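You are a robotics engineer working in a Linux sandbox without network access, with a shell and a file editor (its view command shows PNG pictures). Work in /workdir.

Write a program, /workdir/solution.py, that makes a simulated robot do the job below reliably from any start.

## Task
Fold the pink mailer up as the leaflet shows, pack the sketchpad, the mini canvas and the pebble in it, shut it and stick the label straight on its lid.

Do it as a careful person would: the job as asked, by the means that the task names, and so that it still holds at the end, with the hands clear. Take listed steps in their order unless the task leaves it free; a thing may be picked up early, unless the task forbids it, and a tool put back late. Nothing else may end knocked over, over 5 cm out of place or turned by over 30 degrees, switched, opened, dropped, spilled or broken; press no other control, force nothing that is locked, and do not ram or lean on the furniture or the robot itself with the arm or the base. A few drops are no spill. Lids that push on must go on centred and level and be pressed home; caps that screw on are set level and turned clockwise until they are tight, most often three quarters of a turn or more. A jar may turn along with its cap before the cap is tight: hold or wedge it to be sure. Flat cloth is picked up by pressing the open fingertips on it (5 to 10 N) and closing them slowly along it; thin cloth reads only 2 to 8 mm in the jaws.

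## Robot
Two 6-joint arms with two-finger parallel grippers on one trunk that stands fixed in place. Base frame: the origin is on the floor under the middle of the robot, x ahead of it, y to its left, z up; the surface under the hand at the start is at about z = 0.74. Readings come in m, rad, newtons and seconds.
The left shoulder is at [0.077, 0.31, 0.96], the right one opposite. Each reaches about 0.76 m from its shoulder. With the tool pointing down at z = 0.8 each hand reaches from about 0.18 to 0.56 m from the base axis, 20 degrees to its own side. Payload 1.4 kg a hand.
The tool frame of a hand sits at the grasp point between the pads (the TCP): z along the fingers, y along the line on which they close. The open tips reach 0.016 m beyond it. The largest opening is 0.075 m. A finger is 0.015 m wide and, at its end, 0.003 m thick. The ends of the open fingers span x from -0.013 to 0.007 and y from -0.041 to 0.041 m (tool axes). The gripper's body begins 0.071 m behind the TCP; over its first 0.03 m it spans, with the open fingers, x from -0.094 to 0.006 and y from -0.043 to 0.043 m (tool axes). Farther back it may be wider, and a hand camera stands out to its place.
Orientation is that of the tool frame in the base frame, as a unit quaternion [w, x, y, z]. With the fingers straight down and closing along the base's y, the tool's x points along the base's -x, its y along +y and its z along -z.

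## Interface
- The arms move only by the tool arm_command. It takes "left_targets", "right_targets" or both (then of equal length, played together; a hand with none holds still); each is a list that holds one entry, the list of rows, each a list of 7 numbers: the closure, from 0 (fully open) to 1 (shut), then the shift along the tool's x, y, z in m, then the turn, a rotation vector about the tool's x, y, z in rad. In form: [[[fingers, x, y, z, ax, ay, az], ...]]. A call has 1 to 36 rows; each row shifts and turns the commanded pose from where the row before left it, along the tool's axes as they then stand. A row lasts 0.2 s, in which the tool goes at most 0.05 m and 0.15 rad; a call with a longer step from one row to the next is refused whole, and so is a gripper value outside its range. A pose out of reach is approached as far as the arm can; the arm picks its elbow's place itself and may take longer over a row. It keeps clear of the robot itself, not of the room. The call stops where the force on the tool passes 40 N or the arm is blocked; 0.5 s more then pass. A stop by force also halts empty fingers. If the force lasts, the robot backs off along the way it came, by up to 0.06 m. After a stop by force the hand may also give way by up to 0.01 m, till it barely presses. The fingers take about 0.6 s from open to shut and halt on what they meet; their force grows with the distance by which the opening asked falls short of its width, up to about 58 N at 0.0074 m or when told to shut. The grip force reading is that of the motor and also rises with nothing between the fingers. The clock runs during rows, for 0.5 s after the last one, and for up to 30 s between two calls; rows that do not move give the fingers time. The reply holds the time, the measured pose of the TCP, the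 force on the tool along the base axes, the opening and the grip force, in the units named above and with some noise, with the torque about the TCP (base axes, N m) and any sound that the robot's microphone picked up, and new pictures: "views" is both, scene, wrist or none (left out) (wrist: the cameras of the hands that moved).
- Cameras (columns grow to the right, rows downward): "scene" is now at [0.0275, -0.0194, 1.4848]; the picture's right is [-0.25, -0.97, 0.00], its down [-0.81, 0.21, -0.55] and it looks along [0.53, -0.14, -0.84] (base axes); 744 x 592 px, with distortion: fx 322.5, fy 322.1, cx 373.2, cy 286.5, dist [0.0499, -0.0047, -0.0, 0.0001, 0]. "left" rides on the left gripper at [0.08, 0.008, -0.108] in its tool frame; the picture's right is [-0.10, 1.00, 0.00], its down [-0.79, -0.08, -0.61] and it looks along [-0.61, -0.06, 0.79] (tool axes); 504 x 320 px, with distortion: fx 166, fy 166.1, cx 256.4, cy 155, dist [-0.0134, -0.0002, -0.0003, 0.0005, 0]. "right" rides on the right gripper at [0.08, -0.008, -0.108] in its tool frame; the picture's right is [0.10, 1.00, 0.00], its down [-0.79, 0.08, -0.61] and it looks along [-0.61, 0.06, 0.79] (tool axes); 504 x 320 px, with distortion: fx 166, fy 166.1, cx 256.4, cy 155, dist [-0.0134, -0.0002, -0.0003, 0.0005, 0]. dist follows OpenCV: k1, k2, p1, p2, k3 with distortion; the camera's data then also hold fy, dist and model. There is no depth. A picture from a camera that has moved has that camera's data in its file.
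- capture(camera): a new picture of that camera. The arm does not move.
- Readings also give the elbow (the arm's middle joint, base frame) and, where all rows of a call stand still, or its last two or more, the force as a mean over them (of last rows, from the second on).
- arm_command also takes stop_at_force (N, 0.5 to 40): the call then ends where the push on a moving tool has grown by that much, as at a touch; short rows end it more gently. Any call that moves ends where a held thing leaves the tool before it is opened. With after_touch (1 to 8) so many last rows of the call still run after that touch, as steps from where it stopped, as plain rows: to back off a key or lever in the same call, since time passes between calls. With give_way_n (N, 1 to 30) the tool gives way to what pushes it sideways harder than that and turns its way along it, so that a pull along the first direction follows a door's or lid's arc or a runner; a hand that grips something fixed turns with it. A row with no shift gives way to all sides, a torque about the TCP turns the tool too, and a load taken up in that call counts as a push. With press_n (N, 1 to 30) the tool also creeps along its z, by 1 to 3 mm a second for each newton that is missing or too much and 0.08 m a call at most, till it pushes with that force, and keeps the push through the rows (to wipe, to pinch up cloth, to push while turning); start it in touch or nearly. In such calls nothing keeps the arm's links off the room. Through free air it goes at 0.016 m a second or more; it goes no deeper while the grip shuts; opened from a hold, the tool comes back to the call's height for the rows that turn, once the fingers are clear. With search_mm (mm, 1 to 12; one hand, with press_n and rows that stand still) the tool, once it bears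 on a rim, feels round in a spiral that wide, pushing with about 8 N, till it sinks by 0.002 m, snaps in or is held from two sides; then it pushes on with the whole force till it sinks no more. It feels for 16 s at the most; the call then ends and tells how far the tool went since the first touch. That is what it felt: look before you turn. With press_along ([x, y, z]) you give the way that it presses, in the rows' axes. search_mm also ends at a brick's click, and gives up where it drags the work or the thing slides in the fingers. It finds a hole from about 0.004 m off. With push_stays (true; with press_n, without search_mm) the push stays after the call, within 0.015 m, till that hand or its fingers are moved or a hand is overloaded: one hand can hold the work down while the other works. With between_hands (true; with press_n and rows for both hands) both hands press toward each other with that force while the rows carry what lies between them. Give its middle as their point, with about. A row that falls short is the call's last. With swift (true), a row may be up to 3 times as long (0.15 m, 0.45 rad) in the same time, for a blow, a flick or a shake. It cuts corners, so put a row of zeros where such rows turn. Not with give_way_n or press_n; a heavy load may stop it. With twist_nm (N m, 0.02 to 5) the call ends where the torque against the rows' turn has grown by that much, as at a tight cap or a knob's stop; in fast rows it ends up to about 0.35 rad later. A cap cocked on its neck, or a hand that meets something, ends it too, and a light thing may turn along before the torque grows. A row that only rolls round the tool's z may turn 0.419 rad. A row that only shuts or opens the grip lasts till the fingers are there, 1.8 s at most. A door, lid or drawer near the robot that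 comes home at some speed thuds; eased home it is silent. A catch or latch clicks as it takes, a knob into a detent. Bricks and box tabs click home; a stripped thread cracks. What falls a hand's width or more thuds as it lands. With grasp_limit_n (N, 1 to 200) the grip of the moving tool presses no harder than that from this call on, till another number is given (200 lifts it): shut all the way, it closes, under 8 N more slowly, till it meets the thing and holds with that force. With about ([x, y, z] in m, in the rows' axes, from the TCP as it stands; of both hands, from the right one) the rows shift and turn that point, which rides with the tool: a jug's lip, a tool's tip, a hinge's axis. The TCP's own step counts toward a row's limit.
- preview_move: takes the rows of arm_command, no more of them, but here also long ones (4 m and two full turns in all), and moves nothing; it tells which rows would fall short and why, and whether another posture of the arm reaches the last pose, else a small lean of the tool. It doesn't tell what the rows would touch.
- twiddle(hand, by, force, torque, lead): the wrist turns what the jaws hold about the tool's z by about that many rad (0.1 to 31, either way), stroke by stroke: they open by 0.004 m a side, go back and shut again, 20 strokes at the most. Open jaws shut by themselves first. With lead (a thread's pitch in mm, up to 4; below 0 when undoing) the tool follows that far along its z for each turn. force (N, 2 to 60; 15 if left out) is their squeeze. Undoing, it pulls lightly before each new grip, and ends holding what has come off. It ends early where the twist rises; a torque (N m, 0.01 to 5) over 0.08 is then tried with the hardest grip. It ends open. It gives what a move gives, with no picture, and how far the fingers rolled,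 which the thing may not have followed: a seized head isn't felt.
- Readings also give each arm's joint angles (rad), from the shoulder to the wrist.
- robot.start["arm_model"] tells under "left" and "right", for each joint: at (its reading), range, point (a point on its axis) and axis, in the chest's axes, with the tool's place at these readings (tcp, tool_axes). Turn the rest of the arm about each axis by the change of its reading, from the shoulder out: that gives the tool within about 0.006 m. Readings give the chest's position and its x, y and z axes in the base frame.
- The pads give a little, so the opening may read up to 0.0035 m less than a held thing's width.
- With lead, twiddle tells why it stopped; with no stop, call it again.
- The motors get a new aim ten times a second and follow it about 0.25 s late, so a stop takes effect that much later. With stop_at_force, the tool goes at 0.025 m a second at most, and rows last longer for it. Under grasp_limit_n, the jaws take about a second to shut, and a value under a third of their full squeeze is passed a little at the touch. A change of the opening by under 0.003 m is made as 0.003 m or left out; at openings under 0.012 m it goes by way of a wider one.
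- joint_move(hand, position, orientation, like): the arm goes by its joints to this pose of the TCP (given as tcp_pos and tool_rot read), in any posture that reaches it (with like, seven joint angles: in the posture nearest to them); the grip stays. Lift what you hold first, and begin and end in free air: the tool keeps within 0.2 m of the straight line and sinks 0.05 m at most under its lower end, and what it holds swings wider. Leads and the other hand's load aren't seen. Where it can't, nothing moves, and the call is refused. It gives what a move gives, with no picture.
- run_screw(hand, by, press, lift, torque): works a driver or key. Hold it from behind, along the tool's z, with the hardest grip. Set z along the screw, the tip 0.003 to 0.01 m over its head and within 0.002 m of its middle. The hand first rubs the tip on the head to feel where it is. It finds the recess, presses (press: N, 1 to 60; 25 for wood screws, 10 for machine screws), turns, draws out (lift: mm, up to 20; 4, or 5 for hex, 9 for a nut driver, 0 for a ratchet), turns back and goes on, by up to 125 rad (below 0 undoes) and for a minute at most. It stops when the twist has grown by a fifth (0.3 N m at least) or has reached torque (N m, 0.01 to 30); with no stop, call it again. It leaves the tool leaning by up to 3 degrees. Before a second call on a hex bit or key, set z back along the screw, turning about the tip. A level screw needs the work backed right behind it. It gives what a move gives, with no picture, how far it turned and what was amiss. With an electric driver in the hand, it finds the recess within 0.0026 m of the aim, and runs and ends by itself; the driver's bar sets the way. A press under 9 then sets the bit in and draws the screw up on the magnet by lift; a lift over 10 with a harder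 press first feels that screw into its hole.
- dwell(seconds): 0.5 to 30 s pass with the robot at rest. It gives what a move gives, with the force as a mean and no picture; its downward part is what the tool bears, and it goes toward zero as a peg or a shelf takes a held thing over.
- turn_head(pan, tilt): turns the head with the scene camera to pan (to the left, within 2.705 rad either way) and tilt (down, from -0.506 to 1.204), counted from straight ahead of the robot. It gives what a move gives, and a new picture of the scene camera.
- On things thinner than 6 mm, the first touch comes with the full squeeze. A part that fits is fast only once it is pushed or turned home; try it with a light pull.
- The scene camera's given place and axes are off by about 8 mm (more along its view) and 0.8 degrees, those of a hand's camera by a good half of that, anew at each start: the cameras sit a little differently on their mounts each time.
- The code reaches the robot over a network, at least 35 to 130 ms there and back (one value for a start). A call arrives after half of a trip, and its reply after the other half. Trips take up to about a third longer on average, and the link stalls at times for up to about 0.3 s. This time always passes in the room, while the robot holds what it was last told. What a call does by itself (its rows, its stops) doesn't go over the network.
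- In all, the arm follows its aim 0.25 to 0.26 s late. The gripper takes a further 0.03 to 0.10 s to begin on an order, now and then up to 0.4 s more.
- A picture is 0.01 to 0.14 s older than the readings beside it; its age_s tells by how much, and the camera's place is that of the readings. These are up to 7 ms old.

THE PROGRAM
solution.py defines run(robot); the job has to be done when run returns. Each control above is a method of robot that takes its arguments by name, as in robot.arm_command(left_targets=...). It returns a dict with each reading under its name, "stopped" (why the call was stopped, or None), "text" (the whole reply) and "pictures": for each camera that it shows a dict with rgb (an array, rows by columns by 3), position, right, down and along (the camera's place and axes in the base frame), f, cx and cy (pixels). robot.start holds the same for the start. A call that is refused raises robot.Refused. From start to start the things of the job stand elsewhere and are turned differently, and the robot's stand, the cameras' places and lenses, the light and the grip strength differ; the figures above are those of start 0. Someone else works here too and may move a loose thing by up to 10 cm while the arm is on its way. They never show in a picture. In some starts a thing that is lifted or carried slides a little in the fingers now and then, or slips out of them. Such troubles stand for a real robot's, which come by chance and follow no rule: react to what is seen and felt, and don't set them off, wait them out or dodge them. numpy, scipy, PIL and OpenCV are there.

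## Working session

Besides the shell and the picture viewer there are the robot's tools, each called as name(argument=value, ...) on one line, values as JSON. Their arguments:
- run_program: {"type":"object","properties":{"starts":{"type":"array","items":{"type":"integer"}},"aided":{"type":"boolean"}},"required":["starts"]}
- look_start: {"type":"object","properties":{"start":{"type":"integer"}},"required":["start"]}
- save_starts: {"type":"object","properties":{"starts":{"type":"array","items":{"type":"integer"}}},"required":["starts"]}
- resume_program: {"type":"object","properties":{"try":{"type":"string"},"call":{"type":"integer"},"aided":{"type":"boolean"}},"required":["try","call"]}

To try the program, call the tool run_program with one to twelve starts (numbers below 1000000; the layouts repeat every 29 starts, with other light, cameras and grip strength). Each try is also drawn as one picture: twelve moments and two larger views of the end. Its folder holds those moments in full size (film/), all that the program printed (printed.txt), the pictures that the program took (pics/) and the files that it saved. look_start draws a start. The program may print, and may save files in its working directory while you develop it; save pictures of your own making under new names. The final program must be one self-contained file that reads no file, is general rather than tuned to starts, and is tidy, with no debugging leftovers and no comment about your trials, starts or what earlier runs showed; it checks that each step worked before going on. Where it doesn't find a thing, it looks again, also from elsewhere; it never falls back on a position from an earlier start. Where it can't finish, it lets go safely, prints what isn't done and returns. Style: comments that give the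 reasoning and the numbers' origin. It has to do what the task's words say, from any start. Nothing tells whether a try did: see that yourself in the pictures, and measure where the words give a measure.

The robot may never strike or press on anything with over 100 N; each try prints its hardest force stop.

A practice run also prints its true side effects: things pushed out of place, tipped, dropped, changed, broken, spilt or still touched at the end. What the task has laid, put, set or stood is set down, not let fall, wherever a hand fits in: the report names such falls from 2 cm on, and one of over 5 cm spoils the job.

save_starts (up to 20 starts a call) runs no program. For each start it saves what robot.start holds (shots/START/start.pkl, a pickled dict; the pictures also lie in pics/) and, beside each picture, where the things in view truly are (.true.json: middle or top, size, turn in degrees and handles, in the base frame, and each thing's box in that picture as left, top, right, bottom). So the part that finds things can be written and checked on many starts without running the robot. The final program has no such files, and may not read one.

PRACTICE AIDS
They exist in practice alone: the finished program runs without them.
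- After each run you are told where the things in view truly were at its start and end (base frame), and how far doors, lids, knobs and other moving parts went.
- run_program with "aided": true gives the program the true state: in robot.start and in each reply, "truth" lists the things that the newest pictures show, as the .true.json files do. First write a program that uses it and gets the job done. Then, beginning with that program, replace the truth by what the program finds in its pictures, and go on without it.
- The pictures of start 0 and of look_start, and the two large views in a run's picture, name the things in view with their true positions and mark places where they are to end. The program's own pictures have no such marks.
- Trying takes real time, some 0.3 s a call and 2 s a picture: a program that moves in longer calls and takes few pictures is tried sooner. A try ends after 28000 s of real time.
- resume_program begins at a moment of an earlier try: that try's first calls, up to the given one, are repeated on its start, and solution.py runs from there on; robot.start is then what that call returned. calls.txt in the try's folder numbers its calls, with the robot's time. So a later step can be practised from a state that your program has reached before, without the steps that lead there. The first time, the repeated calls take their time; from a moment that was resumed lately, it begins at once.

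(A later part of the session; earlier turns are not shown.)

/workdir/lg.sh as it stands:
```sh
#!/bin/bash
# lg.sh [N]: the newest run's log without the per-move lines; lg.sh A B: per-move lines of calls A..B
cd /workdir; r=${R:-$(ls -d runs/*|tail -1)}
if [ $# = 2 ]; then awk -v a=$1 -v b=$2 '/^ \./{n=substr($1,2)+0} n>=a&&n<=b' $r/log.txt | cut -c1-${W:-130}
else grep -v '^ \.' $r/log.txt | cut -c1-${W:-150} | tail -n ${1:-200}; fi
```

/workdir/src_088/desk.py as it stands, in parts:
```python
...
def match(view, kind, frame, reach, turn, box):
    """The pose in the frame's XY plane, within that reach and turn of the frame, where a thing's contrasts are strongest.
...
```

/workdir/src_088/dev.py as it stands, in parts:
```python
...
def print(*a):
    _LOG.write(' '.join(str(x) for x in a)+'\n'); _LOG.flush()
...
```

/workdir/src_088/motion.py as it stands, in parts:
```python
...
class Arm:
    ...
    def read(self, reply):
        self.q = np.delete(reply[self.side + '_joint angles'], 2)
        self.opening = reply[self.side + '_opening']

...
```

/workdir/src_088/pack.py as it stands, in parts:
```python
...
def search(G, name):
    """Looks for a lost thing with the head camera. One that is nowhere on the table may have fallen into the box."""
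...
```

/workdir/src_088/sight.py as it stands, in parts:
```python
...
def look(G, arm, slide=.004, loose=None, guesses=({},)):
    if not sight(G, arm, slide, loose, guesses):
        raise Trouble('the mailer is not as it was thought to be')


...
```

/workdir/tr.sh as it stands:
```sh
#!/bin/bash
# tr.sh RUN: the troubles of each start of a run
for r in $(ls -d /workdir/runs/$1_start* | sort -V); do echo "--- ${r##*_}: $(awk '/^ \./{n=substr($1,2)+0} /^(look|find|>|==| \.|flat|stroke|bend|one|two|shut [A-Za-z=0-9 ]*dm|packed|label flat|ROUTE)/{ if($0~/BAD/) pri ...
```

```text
truly, parts that move: pink mailer left front ear turns from 90 (shut) to 0 (open) degrees: -0 at the start, -0 to 166 on the way, 90 at the end; pink mailer left outer wall turns from 90 (shut) to 0 (open) degrees: -0 at the start, -0.1 to 90.4 on the way, 89.6 at the end; pink mailer left wall top turns from 90 (shut) to 0 (open) degrees: 0 at the start, -0.7 to 108.5 on the way, 89.1 at the end; pink mailer front wall turns from 90 (shut) to 0 (open) degrees: 0 at the start, -0.1 to 92.3 on the way, 89.4 at the end; pink mailer left inner wall turns from 90 (shut) to 0 (open) degrees: 0 at the start, 0 to 109.4 on the way, 90.3 at the end; pink mailer left back ear turns from 90 (shut) to 0 (open) degrees: 0 at the start, 0 to 166 on the way, 89.5 at the end; pink mailer back wall turns from 90 (shut) to 0 (open) degrees: -0 at the start, -0.4 to 91.2 on the way, 90.8 at the end; pink mailer right front ear turns from 90 (shut) to 0 (open) degrees: -0 at the start, -0 to 161 on the way, 89.5 at the end

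start 76: the program ran to its end; ended at 1022 s after 515 calls; force stops 0; side effects: none; picture: runs/088_start76/film.png
truly, at the start (base frame, m): pink mailer middle [0.364, -0.116, 0.741], turned -74.0 degrees; sketchpad middle [0.563, 0.363, 0.754], turned -151.0 degrees; pink mailer inside top [0.368, -0.115, 0.743], turned -74.0 degrees; mini canvas middle [0.514, 0.286, 0.754], turned 125.0 degrees; pebble middle [0.472, 0.354, 0.755], turned -59.0 degrees; label middle [0.381, 0.252, 0.821], turned 121.0 degrees; pink mailer left front ear middle [0.246, -0.029, 0.741], turned to -0.0 degrees (shut 90.0, open 0.0); pink mailer left outer wall middle [0.329, 0.004, 0.741], turned to -0.0 degrees (shut 90.0, open 0.0); pink mailer left wall top middle [0.319, 0.038, 0.741], turned to 0.0 degrees (shut 90.0, open 0.0); pink mailer front wall middle [0.277, -0.141, 0.741], turned to 0.0 degrees (shut 90.0, open 0.0); pink mailer left inner wall middle [0.309, 0.07, 0.741], turned to 0.0 degrees (shut 90.0, open 0.0); pink mailer left back ear middle [0.417, 0.021, 0.741], turned to 0.0 degrees (shut 90.0, open 0.0); pink mailer back wall middle [0.451, -0.09, 0.741], turned to -0.0 degrees (shut 90.0, open 0.0); pink mailer right front ear middle [0.311, -0.252, 0.741], turned to -0.0 degrees (shut 90.0, open 0.0); pink mailer right outer wall middle [0.399, -0.236, 0.741], turned to -0.0 degrees (shut 90.0, open 0.0); label feeder middle [0.347, 0.231, 0.783], turned 121.0 degrees
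truly, at the end (base frame, m): label middle [0.373, -0.156, 0.804], turned 84.0 degrees; folded white t-shirt middle [0.387, -0.57, 0.771], turned -89.0 degrees; folded teal t-shirt middle [0.397, -0.565, 0.75], turned -91.0 degrees; pink mailer right wall top middle [0.36, -0.225, 0.805], turned to 90.3 degrees (shut 90.0, open 0.0); label feeder middle [0.347, 0.231, 0.783], turned 121.0 degrees; pink mailer right outer wall middle [0.36, -0.228, 0.773], turned to 89.6 degrees (shut 90.0, open 0.0); pink mailer right inner wall middle [0.361, -0.221, 0.773], turned to 89.0 degrees (shut 90.0, open 0.0); pink mailer right lid wing middle [0.362, -0.217, 0.779], turned to 89.1 degrees (shut 90.0, open 0.0); small grey board middle [0.442, 0.289, 0.743], turned 121.0 degrees; pink mailer lid middle [0.372, -0.135, 0.802], turned to 91.5 degrees (shut 90.0, open 0.0); pink mailer front wall middle [0.312, -0.128, 0.773], turned to 89.4 degrees (shut 90.0, open 0.0)
truly, parts that move: pink mailer left front ear turns from 90 (shut) to 0 (open) degrees: -0 at the start, -0 to 163.9 on the way, 89.8 at the end; pink mailer left outer wall turns from 90 (shut) to 0 (open) degrees: -0 at the start, -0.2 to 90.4 on the way, 89.6 at the end; pink mailer left wall top turns from 90 (shut) to 0 (open) degrees: 0 at the start, -0.5 to 110 on the way, 89.9 at the end; pink mailer front wall turns from 90 (shut) to 0 (open) degrees: 0 at the start, -1.1 to 92.3 on the way, 89.4 at the end; pink mailer left inner wall turns from 90 (shut) to 0 (open) degrees: 0 at the start, 0 to 110.4 on the way, 89.4 at the end; pink mailer left back ear turns from 90 (shut) to 0 (open) degrees: 0 at the start, 0 to 169.6 on the way, 89.5 at the end; pink mailer back wall turns from 90 (shut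) to 0 (open) degrees: -0 at the start, -0.3 to 92.3 on the way, 90.8 at the end; pink mailer right front ear turns from 90 (shut) to 0 (open) degrees: -0 at the start, -0 to 168.2 on the way, 89.5 at the end

start 89: the program ran to its end; ended at 1018 s after 504 calls; force stops 0; side effects: none; picture: runs/088_start89/film.png
truly, at the start (base frame, m): pink mailer middle [0.407, -0.359, 0.741], turned -116.0 degrees; sketchpad middle [0.293, 0.146, 0.754], turned -19.0 degrees; pink mailer inside top [0.41, -0.361, 0.743], turned -116.0 degrees; mini canvas middle [0.383, 0.161, 0.754], turned -103.0 degrees; pebble middle [0.36, 0.085, 0.755], turned 73.0 degrees; label middle [0.497, 0.085, 0.821], turned -107.0 degrees; pink mailer left front ear middle [0.377, -0.216, 0.741], turned to -0.0 degrees (shut 90.0, open 0.0); pink mailer front wall middle [0.325, -0.32, 0.741], turned to 0.0 degrees (shut 90.0, open 0.0); pink mailer left outer wall middle [0.461, -0.247, 0.741], turned to -0.0 degrees (shut 90.0, open 0.0); pink mailer left wall top middle [0.476, -0.215, 0.741], turned to 0.0 degrees (shut 90.0, open 0.0); pink mailer left inner wall middle [0.491, -0.184, 0.741], turned to 0.0 degrees (shut 90.0, open 0.0); pink mailer right front ear middle [0.276, -0.425, 0.741], turned to -0.0 degrees (shut 90.0, open 0.0); pink mailer left back ear middle [0.537, -0.293, 0.741], turned to 0.0 degrees (shut 90.0, open 0.0); pink mailer back wall middle [0.488, -0.399, 0.741], turned to -0.0 degrees (shut 90.0, open 0.0); small grey board middle [0.429, 0.106, 0.743], turned -107.0 degrees; pink mailer right outer wall middle [0.352, -0.472, 0.741], turned to -0.0 degrees (shut 90.0, open 0.0)
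truly, at the end (base frame, m): label middle [0.4, -0.117, 0.804], turned -102.0 degrees; pink mailer right wall top middle [0.385, -0.186, 0.805], turned to 88.5 degrees (shut 90.0, open 0.0); folded white t-shirt middle [0.387, -0.77, 0.771], turned -89.0 degrees; pink mailer right outer wall middle [0.385, -0.189, 0.773], turned to 89.6 degrees (shut 90.0, open 0.0); folded teal t-shirt middle [0.397, -0.766, 0.75], turned -91.0 degrees; pink mailer right inner wall middle [0.386, -0.182, 0.774], turned to 90.9 degrees (shut 90.0, open 0.0)
truly, parts that move: pink mailer left front ear turns from 90 (shut) to 0 (open) degrees: -0 at the start, -0 to 165.7 on the way, 90 at the end; pink mailer front wall turns from 90 (shut) to 0 (open) degrees: 0 at the start, -0.6 to 92.3 on the way, 89.4 at the end; pink mailer left outer wall turns from 90 (shut) to 0 (open) degrees: -0 at the start, -0.2 to 90.4 on the way, 89.6 at the end; pink mailer left wall top turns from 90 (shut) to 0 (open) degrees: 0 at the start, -0.5 to 101.8 on the way, 86.9 at the end; pink mailer left inner wall turns from 90 (shut) to 0 (open) degrees: 0 at the start, 0 to 109.5 on the way, 92.4 at the end; pink mailer right front ear turns from 90 (shut) to 0 (open) degrees: -0 at the start, -0 to 169.4 on the way, 89.5 at the end; pink mailer left back ear turns from 90 (shut) to 0 (open) degrees: 0 at the start, 0 to 168.4 on the way, 89.5 at the end; pink mailer back wall turns from 90 (shut) to 0 (open) degrees: -0 at the start, -0.3 to 91.2 on the way, 90.8 at the end
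```

```bash
cd /workdir; W=80 ./tr.sh 088 | cut -c1-900
```

```text
--- start46: 532 the label is 3 mm from its place and turned by 1 degrees; 535 done; 
--- start60: 349 packing the pebble: stopped in row 8 (left hand): the held thing left the tool; ; 365 packing the pebble: the pebble is not to be seen; 380 packing the pebble: the pebble is not to be seen; 395 packing the pebble: the pebble is not to be seen; 410 packing the pebble: the pebble is not to be seen; 425 packing the pebble: the pebble is not to be seen; 
--- start61: 483 the label is 2 mm from its place and turned by 2 degrees; 486 done; 
--- start66: 488 the label is 3 mm from its place and turned by 4 degrees; 491 done; 
--- start67: 208 not done: stuck at creasing the blank; 
--- start69: 311 packing the sketchpad: stopped in row 5 (left hand): the held thing left the too; R-12@393; 547 the label is 2 mm from its place and turned by 1 degrees; 550 done; 
--- start70: 493 the label is 2 mm from its place and turned by 1 degrees; 496 done; 
--- start72: 523 the label is 3 mm from its place and turned by 2 degrees; 526 done; 
--- start73: S(roll_side)@261; 264 locking the left side: no room to hold ear: out of reach; S(close_at)@276; S(close_at)@276; 276 locking the left side: no room to bring there: out of reach; S(close_at)@281; S(close_at)@281; 281 locking the left side: no room to bring there: out of reach; S(close_at)@286; S(close_at)@286; 286 locking the left side: no room to bring there: out of reach; S(close_at)@291; S(close_at)@291; 291 locking the left side: no room to bring there: out of reach; 299 not done: stuck at locking the left side; 
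--- start74: 484 the label is 3 mm from its place and turned by 1 degrees; 487 done; 
--- start76: 512 the label is 5 mm from its place and turned by 2 degrees; 515 done; 
--- start89: 501 the label is 1 mm from its place and turned by 1 degrees; 504 done; 
```

```bash
cd /workdir && grep -v '^ \.' runs/088_start67/log.txt | cut -c1-130 | sed -n 4,36p; sed -n '/^def pick/,/^def set_down/p;/^def pack_goods/,$p' src/pack.py; sed -n '/^def seek/,/^def survey/p' src/desk.py
```

```text
look7 l  370/15 dm[1 -3 0] d[2 3 0] h[-1 3 2]2.5 
> overview R 0.407 -0.277 0 
look10 r  358/17 dm[2 -1 0] d[2 3 0] h[1 -4 -0]9.4 
find 12 sketchpad 0.98 [395 163 762] -13 err[0 -2]0
find 12 mini canvas 0.86 [483 188 762] -7 err[-1 -0]0
find 12 pebble 1.12 [468 109 758] 0 err[0 -1]11
find 12 label 1.38 [605 125 821] 79 err[1 1]0
== creasing the blank | call 12 t 33 real 71 [470 -221 -129]
> lift_flap R 1 0 
look14 r  227/26 dm[0 -1 -0] d[-2 0 -0] h[-0 0 -0]0.4 Ri=-0(0)
look20 r  241/28 dm[1 -3 -0] d[-0 -3 -0] h[0 0 0]0.2 Ri=18(19)
== creasing the blank | call 20 t 64 real 106 [468 -224 -129]
> raise_ear R 1 1 -24 
look22 r  201/34 dm[2 -1 -0] d[1 3 0] h[-1 -0 -0]0.1 Rbe=-0(0)
flat  dm[5 -2 -2] 
look33 r  216/29 dm[2 -2 0] d[8 -5 -2] h[0 -0 1]0.1 Rbe=1(0)
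== creasing the blank | call 33 t 97 real 161 [476 -226 -131]
> raise_ear R 1 1 -32 
look35 r  208/27 dm[2 -2 0] d[-0 -0 -0] h[0 0 0]0.0 Rbe=1(0)
flat  dm[-8 -2 -1] 
look46 r  208/32 dm[3 -1 -0] d[-5 -3 -1] h[0 0 0]0.0 Rbe=2(0)
== creasing the blank | call 46 t 129 real 211 [471 -229 -132]
> raise_ear R 1 1 -32 
look48 r  211/28 dm[2 -2 -0] d[-1 -1 0] h[-0 0 -0]0.0 Rbe=1(0)
flat  dm[-8 -3 -1] 
look59 r  214/26 dm[3 -1 -1] d[-5 -3 -2] h[0 0 0]0.1 Rbe=1(0)
== creasing the blank | call 59 t 161 real 272 [465 -234 -134]
> raise_ear R 1 1 -24 ease 0.96 a joint ends 
look61 r  213/29 dm[2 -2 -1] d[-1 -1 0] h[0 0 -0]0.0 Rbe=1(0)
flat  dm[7 -3 -2] 
look72 r  221/27 dm[2 -2 0] d[9 -5 -2] h[0 -0 0]0.1 Rbe=2(1)
== creasing the blank | call 72 t 192 real 321 [473 -240 -136]
> raise_ear R 1 1 -32 
def pick(G, arm, name, turn, pitch, off):
    """Picks a thing up, unless it turns out to have been moved. Returns whether it did."""
    def W(*height_and_jaws, **pace):
        return at_goods(G.desk.things[name] @ pose(spin(turn)), name, pitch, off, *height_and_jaws, **pace)

    G.jump(arm, W(.06, OPEN, wait=1))
    if not relocate(G, arm, name):
        return False
    G.desk.heed(but=(name, 'board'))
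    card = G.box.points()
    G.need(hand_gap(W(0).tcp, OPEN, card[card[:, 2] > TABLE + .008]), .003, .02, 'the mailer')
    G.move(arm, W(.022, OPEN, speed=.08, wait=1))
    # The things are no thicker than the hand's error in height, so the fingertips feel for what they lie on.
    G.move(arm, G.trimmed(arm, W(0, OPEN, speed=.04)), G.trimmed(arm, W(-.003, OPEN, push=downward(2))))
    G.clasp(arm, 0, SQUEEZE)
    if holds_goods(G, arm):
        arm.load, arm.put_back = .045, lambda: set_down(G, arm, W, jump=True)
        G.move(arm, W(.03, speed=.1), W(.11))
    if not holds_goods(G, arm):
        raise Trouble(f'the {name} is not in the jaws')
    return True


def holds_goods(G, arm):
    return G.rehearsing or .04 < arm.opening < .069 or FAKE


def set_down(G, arm, W, jump=False):
def pack_goods(G, name):
    if not G.ease_of(room_to_pack, floor=.3):
        make_room(G, (.385, -.11, -125), room_to_pack)
    if G.ease_of(pack_as_it_lies, name, floor=.15):
        pack_as_it_lies(G, name)
    elif in_box(G, name):
        print(f'the {name} has fallen into the mailer, where the fingers have no room to take it again')
        G.desk.forget(name)
    else:
        fetch(G, name)
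```

```bash
cd /workdir && ls src && wc -l src/*.py && R=runs/088_start67 W=150 ./lg.sh 21 60 | head -70
```

```text
desk.py
dev.py
fold.py
kin.py
label.py
main.py
model.py
motion.py
pack.py
place.py
shut.py
sight.py
   253 src/desk.py
   118 src/dev.py
   540 src/fold.py
   166 src/kin.py
   177 src/label.py
   108 src/main.py
   135 src/model.py
   506 src/motion.py
   166 src/pack.py
   209 src/place.py
   253 src/shut.py
   340 src/sight.py
  2971 total
 .21 r [81 85 80] e [0 0 -1] [-0 -0 -0] F [1 -1 0] g75.0/0 
look22 r  201/34 dm[2 -1 -0] d[1 3 0] h[-1 -0 -0]0.1 Rbe=-0(0)
 .23 r [109 79 -3] e [6 -6 -8] [-1 -2 0] F [-1 2 13] g55.0/1 
 .24 r [96 78 -1] e [9 -7 -8] [-2 -2 -0] F [1 2 11] g44.2/8 
 .25 r [70 91 -13] e [-17 6 -20] [3 6 -1] F [2 -5 15] g0.0/20 
 .26 r [81 82 13] e [0 -3 -2] [-0 -0 1] F [-1 0 -0] g74.5/0 
 .27 r [84 77 -3] e [3 -8 -9] [-2 -1 0] F [-2 1 12] g48.1/2 
 .28 r [54 94 -12] e [-30 9 -19] [4 8 -0] F [1 -7 19] g0.0/0 
 .29 r [83 82 15] e [2 -3 0] [-0 -0 0] F [-1 0 -1] g74.7/0 
 .30 r [37 81 0] e [1 -4 -9] [-1 1 -0] F [-2 1 15] g20.9/0 
flat  dm[5 -2 -2] 
 .32 r [47 84 82] e [2 -1 1] [-0 -0 -0] F [-0 -1 -1] g75.0/0 
look33 r  216/29 dm[2 -2 0] d[8 -5 -2] h[0 -0 1]0.1 Rbe=1(0)
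== creasing the blank | call 33 t 97 real 161 [476 -226 -131]
> raise_ear R 1 1 -32 
 .34 r [82 82 81] e [1 -3 -1] [-0 -0 -0] F [-1 1 -0] g75.0/0 
look35 r  208/27 dm[2 -2 0] d[-0 -0 -0] h[0 0 0]0.0 Rbe=1(0)
 .36 r [109 77 -3] e [5 -8 -9] [-2 -2 0] F [-0 2 12] g55.0/1 
 .37 r [97 77 -1] e [10 -8 -8] [-2 -2 -0] F [1 1 13] g44.6/9 
 .38 r [82 77 -15] e [-5 -8 -23] [-1 3 -2] F [2 -0 9] g5.7/0 
 .39 r [82 81 13] e [1 -4 -2] [-0 -1 0] F [-1 1 -1] g74.5/0 
 .40 r [86 74 -2] e [5 -11 -9] [-3 -1 0] F [-1 3 9] g50.1/1 
 .41 r [67 79 -19] e [-17 -6 -27] [0 6 -2] F [-0 -1 11] g0.0/38 
 .42 r [82 83 14] e [1 -2 -1] [-0 -1 1] F [-1 1 -2] g74.7/0 
 .43 r [38 80 -0] e [2 -5 -10] [-2 1 -1] F [-0 0 14] g20.9/0 
flat  dm[-8 -2 -1] 
 .45 r [45 82 82] e [-0 -3 -0] [-0 -0 0] F [0 1 -1] g74.5/0 
look46 r  208/32 dm[3 -1 -0] d[-5 -3 -1] h[0 0 0]0.0 Rbe=2(0)
== creasing the blank | call 46 t 129 real 211 [471 -229 -132]
> raise_ear R 1 1 -32 
 .47 r [82 82 82] e [1 -3 -0] [-1 -0 0] F [-1 0 -1] g74.5/0 
look48 r  211/28 dm[2 -2 -0] d[-1 -1 0] h[-0 0 -0]0.0 Rbe=1(0)
 .49 r [110 75 -3] e [6 -10 -9] [-2 -2 1] F [-2 2 9] g55.2/0 
 .50 r [97 73 -1] e [10 -12 -8] [-2 -2 0] F [1 2 7] g43.9/5 
 .51 r [85 73 -18] e [-2 -12 -25] [-2 3 -2] F [2 -1 7] g0.0/0 
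 .52 r [84 82 13] e [3 -3 -2] [-0 -1 1] F [0 1 -0] g74.5/0 
 .53 r [84 74 -2] e [3 -11 -9] [-2 -1 0] F [-3 1 8] g39.8/1 
 .54 r [74 77 -16] e [-10 -8 -24] [-0 5 -2] F [1 0 11] g0.0/25 
 .55 r [83 80 14] e [2 -5 -1] [-0 -1 1] F [-1 -0 0] g75.0/0 
 .56 r [38 77 -0] e [2 -8 -10] [-2 0 -0] F [0 1 15] g20.5/0 
flat  dm[-8 -3 -1] 
 .58 r [46 83 80] e [1 -2 -2] [-0 -0 0] F [-0 0 -1] g74.5/0 
look59 r  214/26 dm[3 -1 -1] d[-5 -3 -2] h[0 0 0]0.1 Rbe=1(0)
== creasing the blank | call 59 t 161 real 272 [465 -234 -134]
> raise_ear R 1 1 -24 ease 0.96 a joint ends 
 .60 r [79 85 81] e [-2 -0 -0] [0 -0 0] F [1 0 -1] g74.5/0 
look61 r  213/29 dm[2 -2 -1] d[-1 -1 0] h[0 0 -0]0.0 Rbe=1(0)
```

```bash
cd /workdir && sed -n '/^def astride/,/^def flap_end/p' src/fold.py
```

```text
def astride(G, s, X, Y, pitch):
    """Makes waypoints for a hand astride the crease at (s X, Y): the inner fingertip u beyond it, the hand leaning inwards.

    The push acts at the inner fingertip, or with share 0 between the two.
    """
    def W(u, lean, gap, up=0, force=0, share=1, **pace):
        # A leaning finger touches with a corner, which lifts the middle of its end.
        Z = CARD + .003 * sin(max(lean, 0)) + .008 * abs(sin(pitch)) * cos(lean) + up
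        w = way(G.box.frame, [s * (X + u), Y, Z], FRONT, (-s * lean, pitch), (-s, 0, 0), gap, push=downward(force), **pace)
        across = np.array([0, (share - 1) * w.at[1], 0])
        w.tip, w.at = w.tip @ pose(p=across), w.at + across
        return w

    G.need(G.desk.margin(apply(G.box.frame, [s * (X + .07), Y, 0])), .008, .025, "the table's edge")
    return W


def unhand(G, arm, W, lean):
    G.move(arm, W(-.004, lean - 5, OPEN, force=10), W(-.004, 15, OPEN, force=4), W(-.009, 0, OPEN, .008))


def first_stroke(G, arm, W, size, lean):
    """Lifts a flat flap. The jaws close by position, since friction at the pressed tips would stall a light grip."""
    u = (size - OPEN) / 2 - .001
    G.move(arm, W(u, -4, OPEN, .015), W(u, -4, OPEN, speed=.04), W(u, -4, OPEN, force=16, share=0),
           W(-.004, -4, size + .004, force=18, share=.4, grip=size - .001, speed=.03, wait=2), squeeze=HARD)
    G.move(arm, W(-.003, -3, size + .002, force=20, grip=0, wait=2), squeeze=10)
    held = size if G.rehearsing else arm.opening
    G.move(arm, W(-.003, 8, held, force=20, grip=0, turn=.25), W(-.003, lean, held - .004, force=15, grip=0, turn=.5))
    unhand(G, arm, W, lean)


def lift_flap(G, arm, s, pitch):
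    """Bends an inner side wall up a little, so that a finger can get under the side flap later."""
    # Between ears that stand, the gripper's body only fits if the fingers are near the front.
    W = astride(G, s, .1631, -.035 * (max(G.box.angle[ear(t, s)] for t in WALL) > 30), pitch)
    G.jump(arm, W(-.007, 0, OPEN, .075, wait=1))
    look(G, arm, loose={('inner', s): 3})
    G.box.expect({('inner', s): 6}, {('inner', s): 18})
    first_stroke(G, arm, W, INNER_LENGTH, 47)
    G.move(arm, W(-.009, 0, OPEN, .075, wait=1))
    check(G, arm, .006)


def raise_ear(G, arm, s, t, pitch):
    """Strokes an ear up till it slides between the pads, and then presses it down on its wall.

    Only that leaves it upright. An ear that leans out would come down on the side flap and press its set out.
    """
    name, W = ear(t, s), astride(G, s, .09, t * .085, pitch)

    def over(angle, force, share):
        # The inner fingertip stays on the wall beyond the ear's end, while the outer one pushes the ear 40 mm up.
        u, Z = polar(.04, angle) + polar(.002, angle - 90) + (.059, -CARD / 2)
        return W(-.059, math.degrees(math.atan2(Z, u)), math.hypot(u, Z), force=force, share=share, speed=.08, turn=.45)

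    G.jump(arm, W(-.009, 0, OPEN, .075, wait=1))
    look(G, arm, loose={name: 5})
    start = G.box.angle[name]
    G.box.expect({name: 8}, {name: 88}, {name: 70}, {name: 45}, {name: 25})
    if start < 10:
        first_stroke(G, arm, W, EAR_LENGTH, 58)
    elif start < 62:
        G.move(arm, W(-.009, 0, OPEN, .012))
    for stroke in range(0 if start >= 62 else 1 if G.rehearsing else 4):
        G.move(arm, W(-.009, 0, OPEN, speed=.04), W(-.009, 0, OPEN, force=20),
               W(-.009, 0, .008 if stroke else .056, force=20, grip=0, speed=.03, wait=3), squeeze=9)
        held = .045 if G.rehearsing else arm.opening
        G.move(arm, W(-.009, 0, held, force=20, grip=0), W(-.006 if held > .02 else -.01, 58, max(CARD, held - .006), force=16, grip=0, turn=.55))
        by_its_faces = arm.opening < .01
        unhand(G, arm, W, 58)
        if by_its_faces:
            break
    G.move(arm, W(-.045, 0, OPEN, .012), W(-.059, 8, OPEN, .008), W(-.059, 8, OPEN, speed=.04), W(-.059, 14, OPEN, force=12),
           *[over(angle, 14 + 5 * u, .5 * u) for u, angle in zip(np.linspace(0, 1, 6), np.linspace(92, 170, 6))], squeeze=HARD)
    G.say('flat', arm)  #dev
    G.move(arm, over(150, 12, .2), over(120, 10, 0), W(-.059, 22, OPEN, force=6), W(-.059, 12, OPEN), W(-.048, 0, OPEN, .02),
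           W(-.045, 0, OPEN, .075, wait=1))
    check(G, arm, .008)


def flat_jobs(box):
    """What is left to do on the flat blank: (step, its arguments after the arm), the side flaps first."""
    if max(box.angle['front'], box.angle['back']) > 12:
        return []
    flaps = [(lift_flap, (s,)) for s in (1, -1) if box.angle['inner', s] < 11 and not hooked(box, s)]
    return flaps + [(raise_ear, (s, t)) for s in (1, -1) for t in (1, -1) if box.angle[ear(t, s)] < 79]


def flat_job(G, step, where):
    G.do(step, [(arm, *where, pitch) for arm in G.arms[::-1] for pitch in PITCHES])


def crease_blank(G):
    """Does one of these jobs: where the blank lies, if there is room for it, or else after moving the blank."""
    jobs = flat_jobs(G.box)
    for job in jobs:
        if G.ease_of(flat_job, *job, floor=.6):
            return flat_job(G, *job)
    if max(G.box.angle[ear(t, s)] for t in WALL for s in WALL) > 55:
        return arrange(G, (.41, -.22, -90), lambda G: flat_job(G, *jobs[0]))
    G.do(flat_job, [job for job in jobs if job[0] is raise_ear])


# ------------------------------------------------------------------------------------------------------ the side flaps

def creased(box, s):
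    return box.angle['top', s] > 28


def hooked(box, s):
    return box.angle['outer', s] > 32 or box.angle['top', s] + box.angle['inner', s] > 42


def on_outer(outer, r=.0632, off=0):
    """The point r up an outer wall that is raised by so many degrees, and off it outwards, in the terms of at_side."""
    return [0, CARD / 2] + r * np.array([-cos(outer), sin(outer)]) - off * np.array([sin(outer), cos(outer)])


def flap_end(box, s):
```

```bash
cd /workdir && grep -v '^ \.' runs/088_start67/log.txt | grep -E '^(>|==)' | head -40 | cut -c1-110; sed -n '/^class Rig/,/    def weigh/p' src/motion.py; cat src/main.py
```

```text
== looking round | call 0 t 0 real 0 [450 -150 -90]
> overview L 0.407 0.0235 25 
> overview R 0.407 -0.277 0 
== creasing the blank | call 12 t 33 real 71 [470 -221 -129]
> lift_flap R 1 0 
== creasing the blank | call 20 t 64 real 106 [468 -224 -129]
> raise_ear R 1 1 -24 
== creasing the blank | call 33 t 97 real 161 [476 -226 -131]
> raise_ear R 1 1 -32 
== creasing the blank | call 46 t 129 real 211 [471 -229 -132]
> raise_ear R 1 1 -32 
== creasing the blank | call 59 t 161 real 272 [465 -234 -134]
> raise_ear R 1 1 -24 ease 0.96 a joint ends 
== creasing the blank | call 72 t 192 real 321 [473 -240 -136]
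> raise_ear R 1 1 -32 
== creasing the blank | call 85 t 225 real 359 [467 -243 -137]
> raise_ear R 1 1 -32 
== creasing the blank | call 98 t 257 real 402 [461 -246 -139]
> raise_ear R 1 1 -32 
== creasing the blank | call 111 t 289 real 446 [455 -248 -140]
> raise_ear R 1 1 -32 
== creasing the blank | call 124 t 321 real 487 [450 -251 -142]
> raise_ear R 1 1 -24 ease 0.99 a joint ends 
== creasing the blank | call 137 t 352 real 542 [464 -255 -142]
> raise_ear R 1 1 -32 
== creasing the blank | call 153 t 394 real 608 [455 -256 -141]
> raise_ear R -1 1 -16 
== creasing the blank | call 169 t 440 real 673 [446 -260 -143]
> raise_ear R -1 1 -16 
== creasing the blank | call 182 t 472 real 715 [439 -259 -144]
> lift_flap R -1 -32 ease 0.91 the push is too weak 
== creasing the blank | call 190 t 489 real 738 [433 -259 -142]
> lift_flap R -1 -24 ease 0.98 the push is too weak 
== creasing the blank | call 198 t 503 real 759 [422 -275 -140]
> lift_flap R -1 -8 
== creasing the blank | call 206 t 519 real 785 [411 -291 -138]
class Rig:
    """The robot and what is known of its surroundings. It carries moves out or, while rehearsing, only weighs them."""

    def __init__(self, robot):
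        self.robot, self.heard, self.labelled, self.failed = robot, '', False, collections.defaultdict(list)
        self.arms = self.left, self.right = Arm('left', robot.start), Arm('right', robot.start)
        self.box, self.desk = Mailer((.45, -.15, -90)), Desk()      # somewhere ahead, till it has been found
        self.doubt, self.head_error = np.diag(DOUBT ** 2), np.eye(4)
        self.rehearsing, self.ease, self.floor, self.slack, self.why = False, 1, 0, 0, ''

    def other(self, arm):
        return self.left if arm is self.right else self.right

    def call(self, control, **arguments):
        try:
            reply = getattr(self.robot, control)(**arguments)
        except self.robot.Refused as refusal:
            for arm in self.arms:
                arm.rebase(arm.grip)
            raise Trouble(f'refused: {refusal}') from None
        self.heard += ''.join(re.findall(r'heard:.*', reply['text']))
        for arm in self.arms:
            if arm.side + '_opening' in reply:
                arm.read(reply)
        return reply

    # Rehearsing

    def need(self, room, least, plenty, why):
        """Notes how much room a rehearsed move has for something: an ease of 0 at the least, of 1 where it has plenty."""
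        ease = (room - least) / (plenty - least) + self.slack
        if self.rehearsing and ease < self.ease:
            self.ease, self.why = ease, why
            if ease <= self.floor:
                raise Trouble('no room: ' + why)

    def ease_of(self, step, *arguments, floor=0):
        """Goes through a step without moving. Returns its least ease, or 0 as soon as that is no more than floor."""
        saved = [(part, dict(vars(part))) for part in (self, self.box, self.desk, *self.arms)]
        self.rehearsing, self.ease, self.floor = True, 1, floor
        try:
            step(self, *arguments)
            return self.ease
        except Trouble:
            return 0
        finally:
            why = self.why
            for part, state in saved:
                vars(part).update(state)
            self.why = why

    def choose(self, step, options, costs=None, strict=False):
        """The arguments for which the step has most ease; a cost of 1 halves that. Without costs, earlier ones are cheaper."""
        options = list(options)
        weights = .5 ** (np.linspace(0, 1, len(options)) if costs is None else np.asarray(costs))
        if self.failed[step.__name__]:
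            weights = weights * [.4 ** self.failed[step.__name__].count(str(option)) for option in options]
        least, most = (self.floor, self.ease) if self.rehearsing else (0, 1)
        best, merit = None, 0
        for k in np.argsort(-weights, kind='stable'):
            if merit >= most * weights[k]:
                break
            ease = self.ease_of(step, *options[k], floor=max(least, merit / weights[k]))
            if ease > 0:
                best, merit = options[k], min(ease, most) * weights[k]
        if best is None and not (strict or self.rehearsing or self.slack):
            # Rather than give up, it uses up the safety margins.
            self.slack = .35
            try:
                return self.choose(step, options, costs)
            finally:
                self.slack = 0
        if best is None:
            raise Trouble(f'no room to {step.__name__.replace("_", " ")}: {self.why}')
        trace_choice(self, step, best)  #dev
        return best

    def do(self, step, options, costs=None):
        """Carries a step out in the best of its ways, and tells if it came to anything. A way that fails costs more next time."""
        best, result = self.choose(step, options, costs), False
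        try:
            result = step(self, *best)
        finally:
            if result is False and not self.rehearsing:
                self.failed[step.__name__].append(str(best))
        return result is not False

    def trunk_gap(self, balls):
        outside = np.maximum(0, np.maximum(SHELF[0] - balls[4:], balls[4:] - SHELF[1]))
        return (np.linalg.norm(outside, axis=1) - SHELF_RADII).min()

    def arms_gap(self, arm, balls):
        # The controller keeps the commanded poses apart too, and that of a hand that pushes lies well beyond it.
        other = self.other(arm)
        postures = [other.q_aim] + [other.q_aim + other.give(other.q_aim, other.aim.at, other.aim.push)[0]] * bool(other.aim.push.any())
        return min((cdist(balls, other.balls(q)) - APART[:, None] - APART).min() for q in postures)

    def weigh(self, arm, w):


# ----------------------------------------------------------------------------------------------------------- the job

def next_step(G):
    """The first thing that the state of the job still calls for: (what it is, how often it may be tried, the step).

    The places wished for are those at which both arms reach that step best.
    """
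    box = G.box
    if -1 not in box.locked:
        if rolled(box.angle, -1):
            return 'locking the left side', 5, lambda G: arrange(G, (.4, -.12, -110), roll_left)
        if flat_jobs(box):
            return 'creasing the blank', 16, crease_blank
        if not hooked(box, -1):
            return 'raising the left flap', 4, lambda G: arrange(G, (.42, -.15, -85), hook_left)
        if not creased(box, -1):
            return 'creasing the left flap', 4, lambda G: arrange(G, (.42, -.15, -90), lambda G: crease_side(G, -1, G.arms))
        if box.angle['front'] < 28:
            return 'raising the front wall', 5, lambda G: arrange(G, (.425, -.14, -80), raise_front)
        return 'locking the left side', 5, lock_left
    for s in box.locked:
        if s not in box.pressed:
            return 'pressing the sides home', 2, lambda G: press_home(G, s)
    if 1 not in box.locked:
        return 'locking the right side', 9, lambda G: with_holder(G, -1, (.42, -.15, -90), lock_right, (-25, -32))
    for name in GOODS:
        if name in G.desk.things:
            return 'packing the ' + name, 8, lambda G: pack_goods(G, name)
    if box.angle['lid'] < 80:
        if box.angle['tuck'] < 30:
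            return 'folding the tuck flap', 4, lambda G: with_holder(G, 1, (.44, -.18, -80), tuck_in)
        for s, wish in ((-1, (.375, -.08, -90)), (1, (.385, -.1, -103))):
            if box.angle['wing', s] < 85:
                return 'folding the wings', 8, lambda G: with_holder(G, -s, wish, lambda G: wing_in(G, s))
        return 'shutting the lid', 6, shut_for_label
    if 'label' in G.desk.things:
        return 'laying the label', 4, lambda G: label_box(G, label_grips(G))
    if not G.labelled:
        return 'pressing the label on', 3, press_label
    return None


def let_go(G):
    """Takes both hands off whatever they hold or touch: the one at work first, and again if the other one was in its way."""
    for arm in 2 * sorted(G.arms, key=lambda arm: arm.let_go is not None):
        try:
            if arm.load and holds_goods(G, arm):
                arm.rebase(0)
                G.move(arm, way_to(pose(p=.05 * UP) @ arm.tcp, 0))
                arm.put_back()
            elif arm.let_go:
                G.release(arm)
            elif apply(arm.tcp, TIP)[2] < TABLE + .14:
                arm.rebase(arm.grip)
                withdraw(G, arm, min(OPEN, arm.opening + .02), .05)
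        except Trouble as trouble:
            print('  letting go:', trouble)
        arm.load = 0
    G.desk.heed()


def regroup(G):
    """After trouble: lets go, and finds out anew where the mailer is and how it has been left."""
    let_go(G)
    box = G.box
    if not box.locked and box.angle['front'] > 12:
        # Walls that neither a hand nor a rolled side holds have fallen back, and the blank may have rocked onto its lid.
        front = min(box.angle['front'], 46)
        fallen = [{'front': front, 'back': back, 'base': base} for back, base in ((42, 0), (42, 42), (20, 20), (0, 0))]
        box.expect({**dict.fromkeys(NAMES[5:], 5), **box.loose, 'front': 8, 'back': 8, 'base': 5},
                   *[{**guess, **walls} for guess in box.guesses
                     for walls in ([{'front': 84, 'back': 84}] if rolled({**box.angle, **guess}, -1) else fallen)])
    box.bend(box.guesses[0])
    find_mailer(G, 40)
    # Some shapes look alike from the head, so a hand's camera has the last word.
    box.expect(box.loose, {}, *box.guesses)
    x, y, _ = box.place
    G.do(overview, [(G.right, x - dx, y - dy, lean) for dy in (.12, .2) for dx in (.05, .1) for lean in (-20, 0)])
    check(G, G.right)


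def clear_hands(G):
    let_go(G)
    for arm in G.arms:
        try:
            G.park(arm)
        except Trouble as trouble:
            print('  clearing the hands:', trouble)


def run(robot):
    G, tries, lost = Rig(robot), collections.Counter(), survey
    G, tries, lost = begin(G, tries, lost)  #dev
    while True:
        what, allowed, step = ('looking round', 12, lost) if lost else next_step(G) or (None, 0, None)
        G.mark(what, tries, lost)  #dev
        tries[what] += 1
        if tries[what] > allowed:
            clear_hands(G)
            return print(f'not done: stuck at {what}' if step else 'done')
        try:
            step(G)
            lost = None
        except Trouble as trouble:
            print(f'{what}: {trouble}')
            lost = lost or regroup
```

```bash
cd /workdir && cat > t32.py <<'EOF'
# outcome of raise_ear / lift_flap by pitch over recent runs
import glob,re,collections
st=collections.defaultdict(lambda:[0,0])
for f in sorted(glob.glob('runs/0[6-9]*_start*/log.txt')):
    L=open(f).read().split('\n')
    for i,l in enumerate(L):
        m=re.match(r'> raise_ear (\w) (-?\d) (-?\d) (-?\d+)',l)
        if m:
            looks=[]
            for k in L[i+1:]:
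                if k.startswith('==') or k.startswith('> '): break
                mm=re.search(r'^look.* [RL][bf]e=(-?\d+)',k)
                if mm: looks.append(int(mm.group(1)))
            if len(looks)>=2 and looks[0]<10:
                key=(m.group(1),int(m.group(2)),int(m.group(3)),int(m.group(4)))
                st[key][0]+=1; st[key][1]+=looks[-1]>70
for k in sorted(st): print(k,st[k])
EOF
python3 t32.py
```

```text
('R', -1, -1, -8) [1, 1]
('R', -1, -1, 0) [70, 67]
('R', -1, -1, 8) [15, 15]
('R', -1, -1, 16) [11, 11]
('R', -1, 1, -32) [6, 6]
('R', -1, 1, -24) [15, 14]
('R', -1, 1, -16) [17, 16]
('R', -1, 1, -8) [38, 38]
('R', -1, 1, 0) [23, 22]
('R', 1, -1, -8) [1, 1]
('R', 1, -1, 0) [70, 59]
('R', 1, -1, 8) [23, 17]
('R', 1, -1, 16) [14, 14]
('R', 1, 1, -32) [12, 6]
('R', 1, 1, -24) [18, 14]
('R', 1, 1, -16) [21, 21]
('R', 1, 1, -8) [32, 32]
('R', 1, 1, 0) [27, 26]
```

```bash
cd /workdir && sed -n '/^def slide/,$p' src/place.py
```

```text
def slide(G, arm, place):
    """Slides the mailer, which the hand holds, to a new place. The pads hold it rigidly, so it follows the hand."""
    hand, goal = inv(G.box.frame) @ arm.aim.tip, on_table(*place)
    count = steps(arm.aim.tip, goal @ hand, .04, .2)
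    tips = [between(arm.aim.tip, goal @ hand, (k + 1) / count) for k in range(count)]
    if G.rehearsing:
        # Card that lies near other things can't be farther from them as it sets out.
        relief = np.clip(.025 - card_gap(G, G.box.frame), 0, .02)
        for k, tip in enumerate(tips):
            G.box.place = place_of(tip @ inv(hand))
            weigh_place(G, G.box.frame, relief * (1 - (k + 1) / count))
            G.move(arm, Way(tip, arm.aim.at, arm.aim.grip))
    else:
        press(G, arm, 0)
        before = inv(arm.tcp) @ G.box.frame
        G.move(arm, Way(tips[-1], arm.aim.at, arm.aim.grip, speed=.09, turn=.35))
        G.box.place = place_of(arm.tcp @ before)
        G.doubt[30:, 30:] += np.diag([.004, .004, 2]) ** 2
    G.box.place[2] = place[2] + wrap(G.box.place[2] - place[2])


def drag(G, arm, s, t, pitch, place):
    """Moves the blank by an ear that stands."""
    box, loose = G.box, {ear(t, s): 6, WALL[t]: 3}

    def W(*height_and_jaws, **pace):
        return on_ear(box, s, t, box.angle[WALL[t]] - t * box.angle['base'], pitch, *height_and_jaws, **pace)

    G.jump(arm, W(.06, True, wait=1))
    look(G, arm, .006, loose)
    G.move(arm, W(.03, True), W(0, True, speed=.08), W(wait=1))
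    confirm_grip(G, arm, 'the ear')
    slide(G, arm, place)
    G.move(arm, W(0, True), W(.06, True, wait=1))
    look(G, arm, .006, loose)


def on_side(box, s, pitch, Z, gap, **pace):
    """The waypoint astride a rolled side wall, near its front, out of the lid's way."""
    return at_side(box, s, -.027, pitch)([.0034 + gap / 2, Z], [.0034 - gap / 2, Z], share=.5, **pace)


def side_release(G, arm, s, pitch):
    W = functools.partial(on_side, G.box, s, pitch)
    return lambda: G.move(arm, W(.046, SIDE_WALL, grip=0), W(.046, .03), W(.12, .035))


def hold_side(G, arm, s, pitch):
    W = functools.partial(on_side, G.box, s, pitch)
    if arm.hold == (s, pitch):
        return
    G.release(G.other(arm))
    G.jump(arm, W(.11, .045, wait=1))
    look(G, arm, .008, {'lid': 3, ('wing', s): 3})
    card = G.box.points()
    G.need(hand_gap(W(.046, .02).tcp, .02, card[card[:, 2] > TABLE + .08]), .005, .011, 'the lid')
    G.move(arm, W(.08, .035), W(.046, .035, speed=.1), W(.046, SIDE_WALL, grip=0, wait=2))
    confirm_grip(G, arm, 'the side wall', .004, .016)
    arm.hold, arm.let_go = (s, pitch), side_release(G, arm, s, pitch)


def carry(G, arm, s, pitch, place):
    hold_side(G, arm, s, pitch)
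    slide(G, arm, place)
    G.release(arm)


def remoteness(place, other):
    """How far apart two places of the mailer are; 5 cm count as much as 25 degrees."""
    return length((np.asarray(place) - other) / (.05, .05, 25))


def transfer(G, goal):
    """Brings the mailer to a place, in stages if one grip doesn't reach all the way."""
    for stage_count in range(3):
        here = G.box.place
        if remoteness(here, goal) < (.4 if stage_count else .1):
            return
        sides = [s for s in WALL if rolled(G.box.angle, s)]
        if sides:
            step, grips = carry, [(G.arms[s > 0], s, pitch) for pitch in (-30, -22, -38, -44) for s in sides]
        else:
            step, grips = drag, [(arm, s, t, pitch) for pitch in (-8, -20, 5) for t in (1, -1) for s in (1, -1)
                                 for arm in G.arms[::-1] if G.box.angle[ear(t, s)] > 55 and (t > 0 or G.box.angle['base'] < 5)]
        stages = [here + np.multiply(share, goal - here) for share in (1, (1, 1, .4), (.4, .4, 1), .5, (1, 0, .5), (0, 1, .5))]
        G.do(step, [(*grip, stage) for stage in stages for grip in grips],
             [2 * (stage is not stages[0]) + .3 * remoteness(stage, goal) + .7 * k / len(grips)
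              for stage in stages for k in range(len(grips))])
    G.need(1 - remoteness(G.box.place, goal), 0, .5, 'the mailer can not be brought there')


def places_near(G, wish):
    """Places for the mailer and their costs, which grow with the distance from the wish; staying put saves a move."""
    places = [wish + np.array(d) for d in itertools.product((-.06, -.04, -.02, 0, .02, .04), np.arange(-.24, .07, .03),
                                                            np.arange(-45, 46, 9))]
    return [G.box.place] + places, np.array([.35 * remoteness(G.box.place, wish) - .4]
                                            + [.35 * remoteness(place, wish) for place in places])


def best_place(G, wish, step):
    """The place near the wish at which a step, which takes it as its argument, has most ease."""
    places, costs = places_near(G, wish)
    best, = G.choose(step, [(place,) for place in places], costs)
    if G.ease_of(step, best) < .3:
        # Where room is scarce, a finer search round that place finds some more.
        shifts = list(itertools.product((0, -.01, .01), (0, -.015, .015), (0, -4.5, 4.5)))[1:]
        best, = G.choose(step, [(best,)] + [(best + shift,) for shift in shifts], [-.2] + [0] * len(shifts))
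    return best


def make_room(G, wish, work):
    """Brings the mailer to the place nearest to the wish that gives room for some work."""
    def work_at(G, place):
        G.box.place = place
        work(G)

    def bring_there(G, place):
        if place is not G.box.place:
            weigh_place(G, on_table(*place))
        G.need(G.ease_of(work_at, place, floor=G.floor) - G.slack, 0, 1, G.why)
        transfer(G, place)

    transfer(G, best_place(G, wish, bring_there))


def arrange(G, wish, work):
    make_room(G, wish, work)
    work(G)


def with_holder(G, s, wish, work, pitches=(-35, -42, -28)):
    """The same for work during which the other hand holds the side s; that hand also brings the box there."""
    arm = G.arms[s > 0]

    def hold_there(G, pitch, place):
        hold_side(G, arm, s, pitch)
        if remoteness(place, G.box.place) > .2:
            slide(G, arm, place)
        press(G, arm, 8)
        work(G)

    def hold_it(G):
        G.do(hold_there, [(pitch, G.box.place) for pitch in pitches])

    places, costs = places_near(G, wish)
    try:
        best = G.choose(hold_there, [(pitch, place) for pitch in pitches for place in places],
                        np.concatenate([costs + .25 * k for k in range(len(pitches))]), strict=True)
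    except Trouble:
        return arrange(G, wish, hold_it)
    hold_there(G, *best)
```

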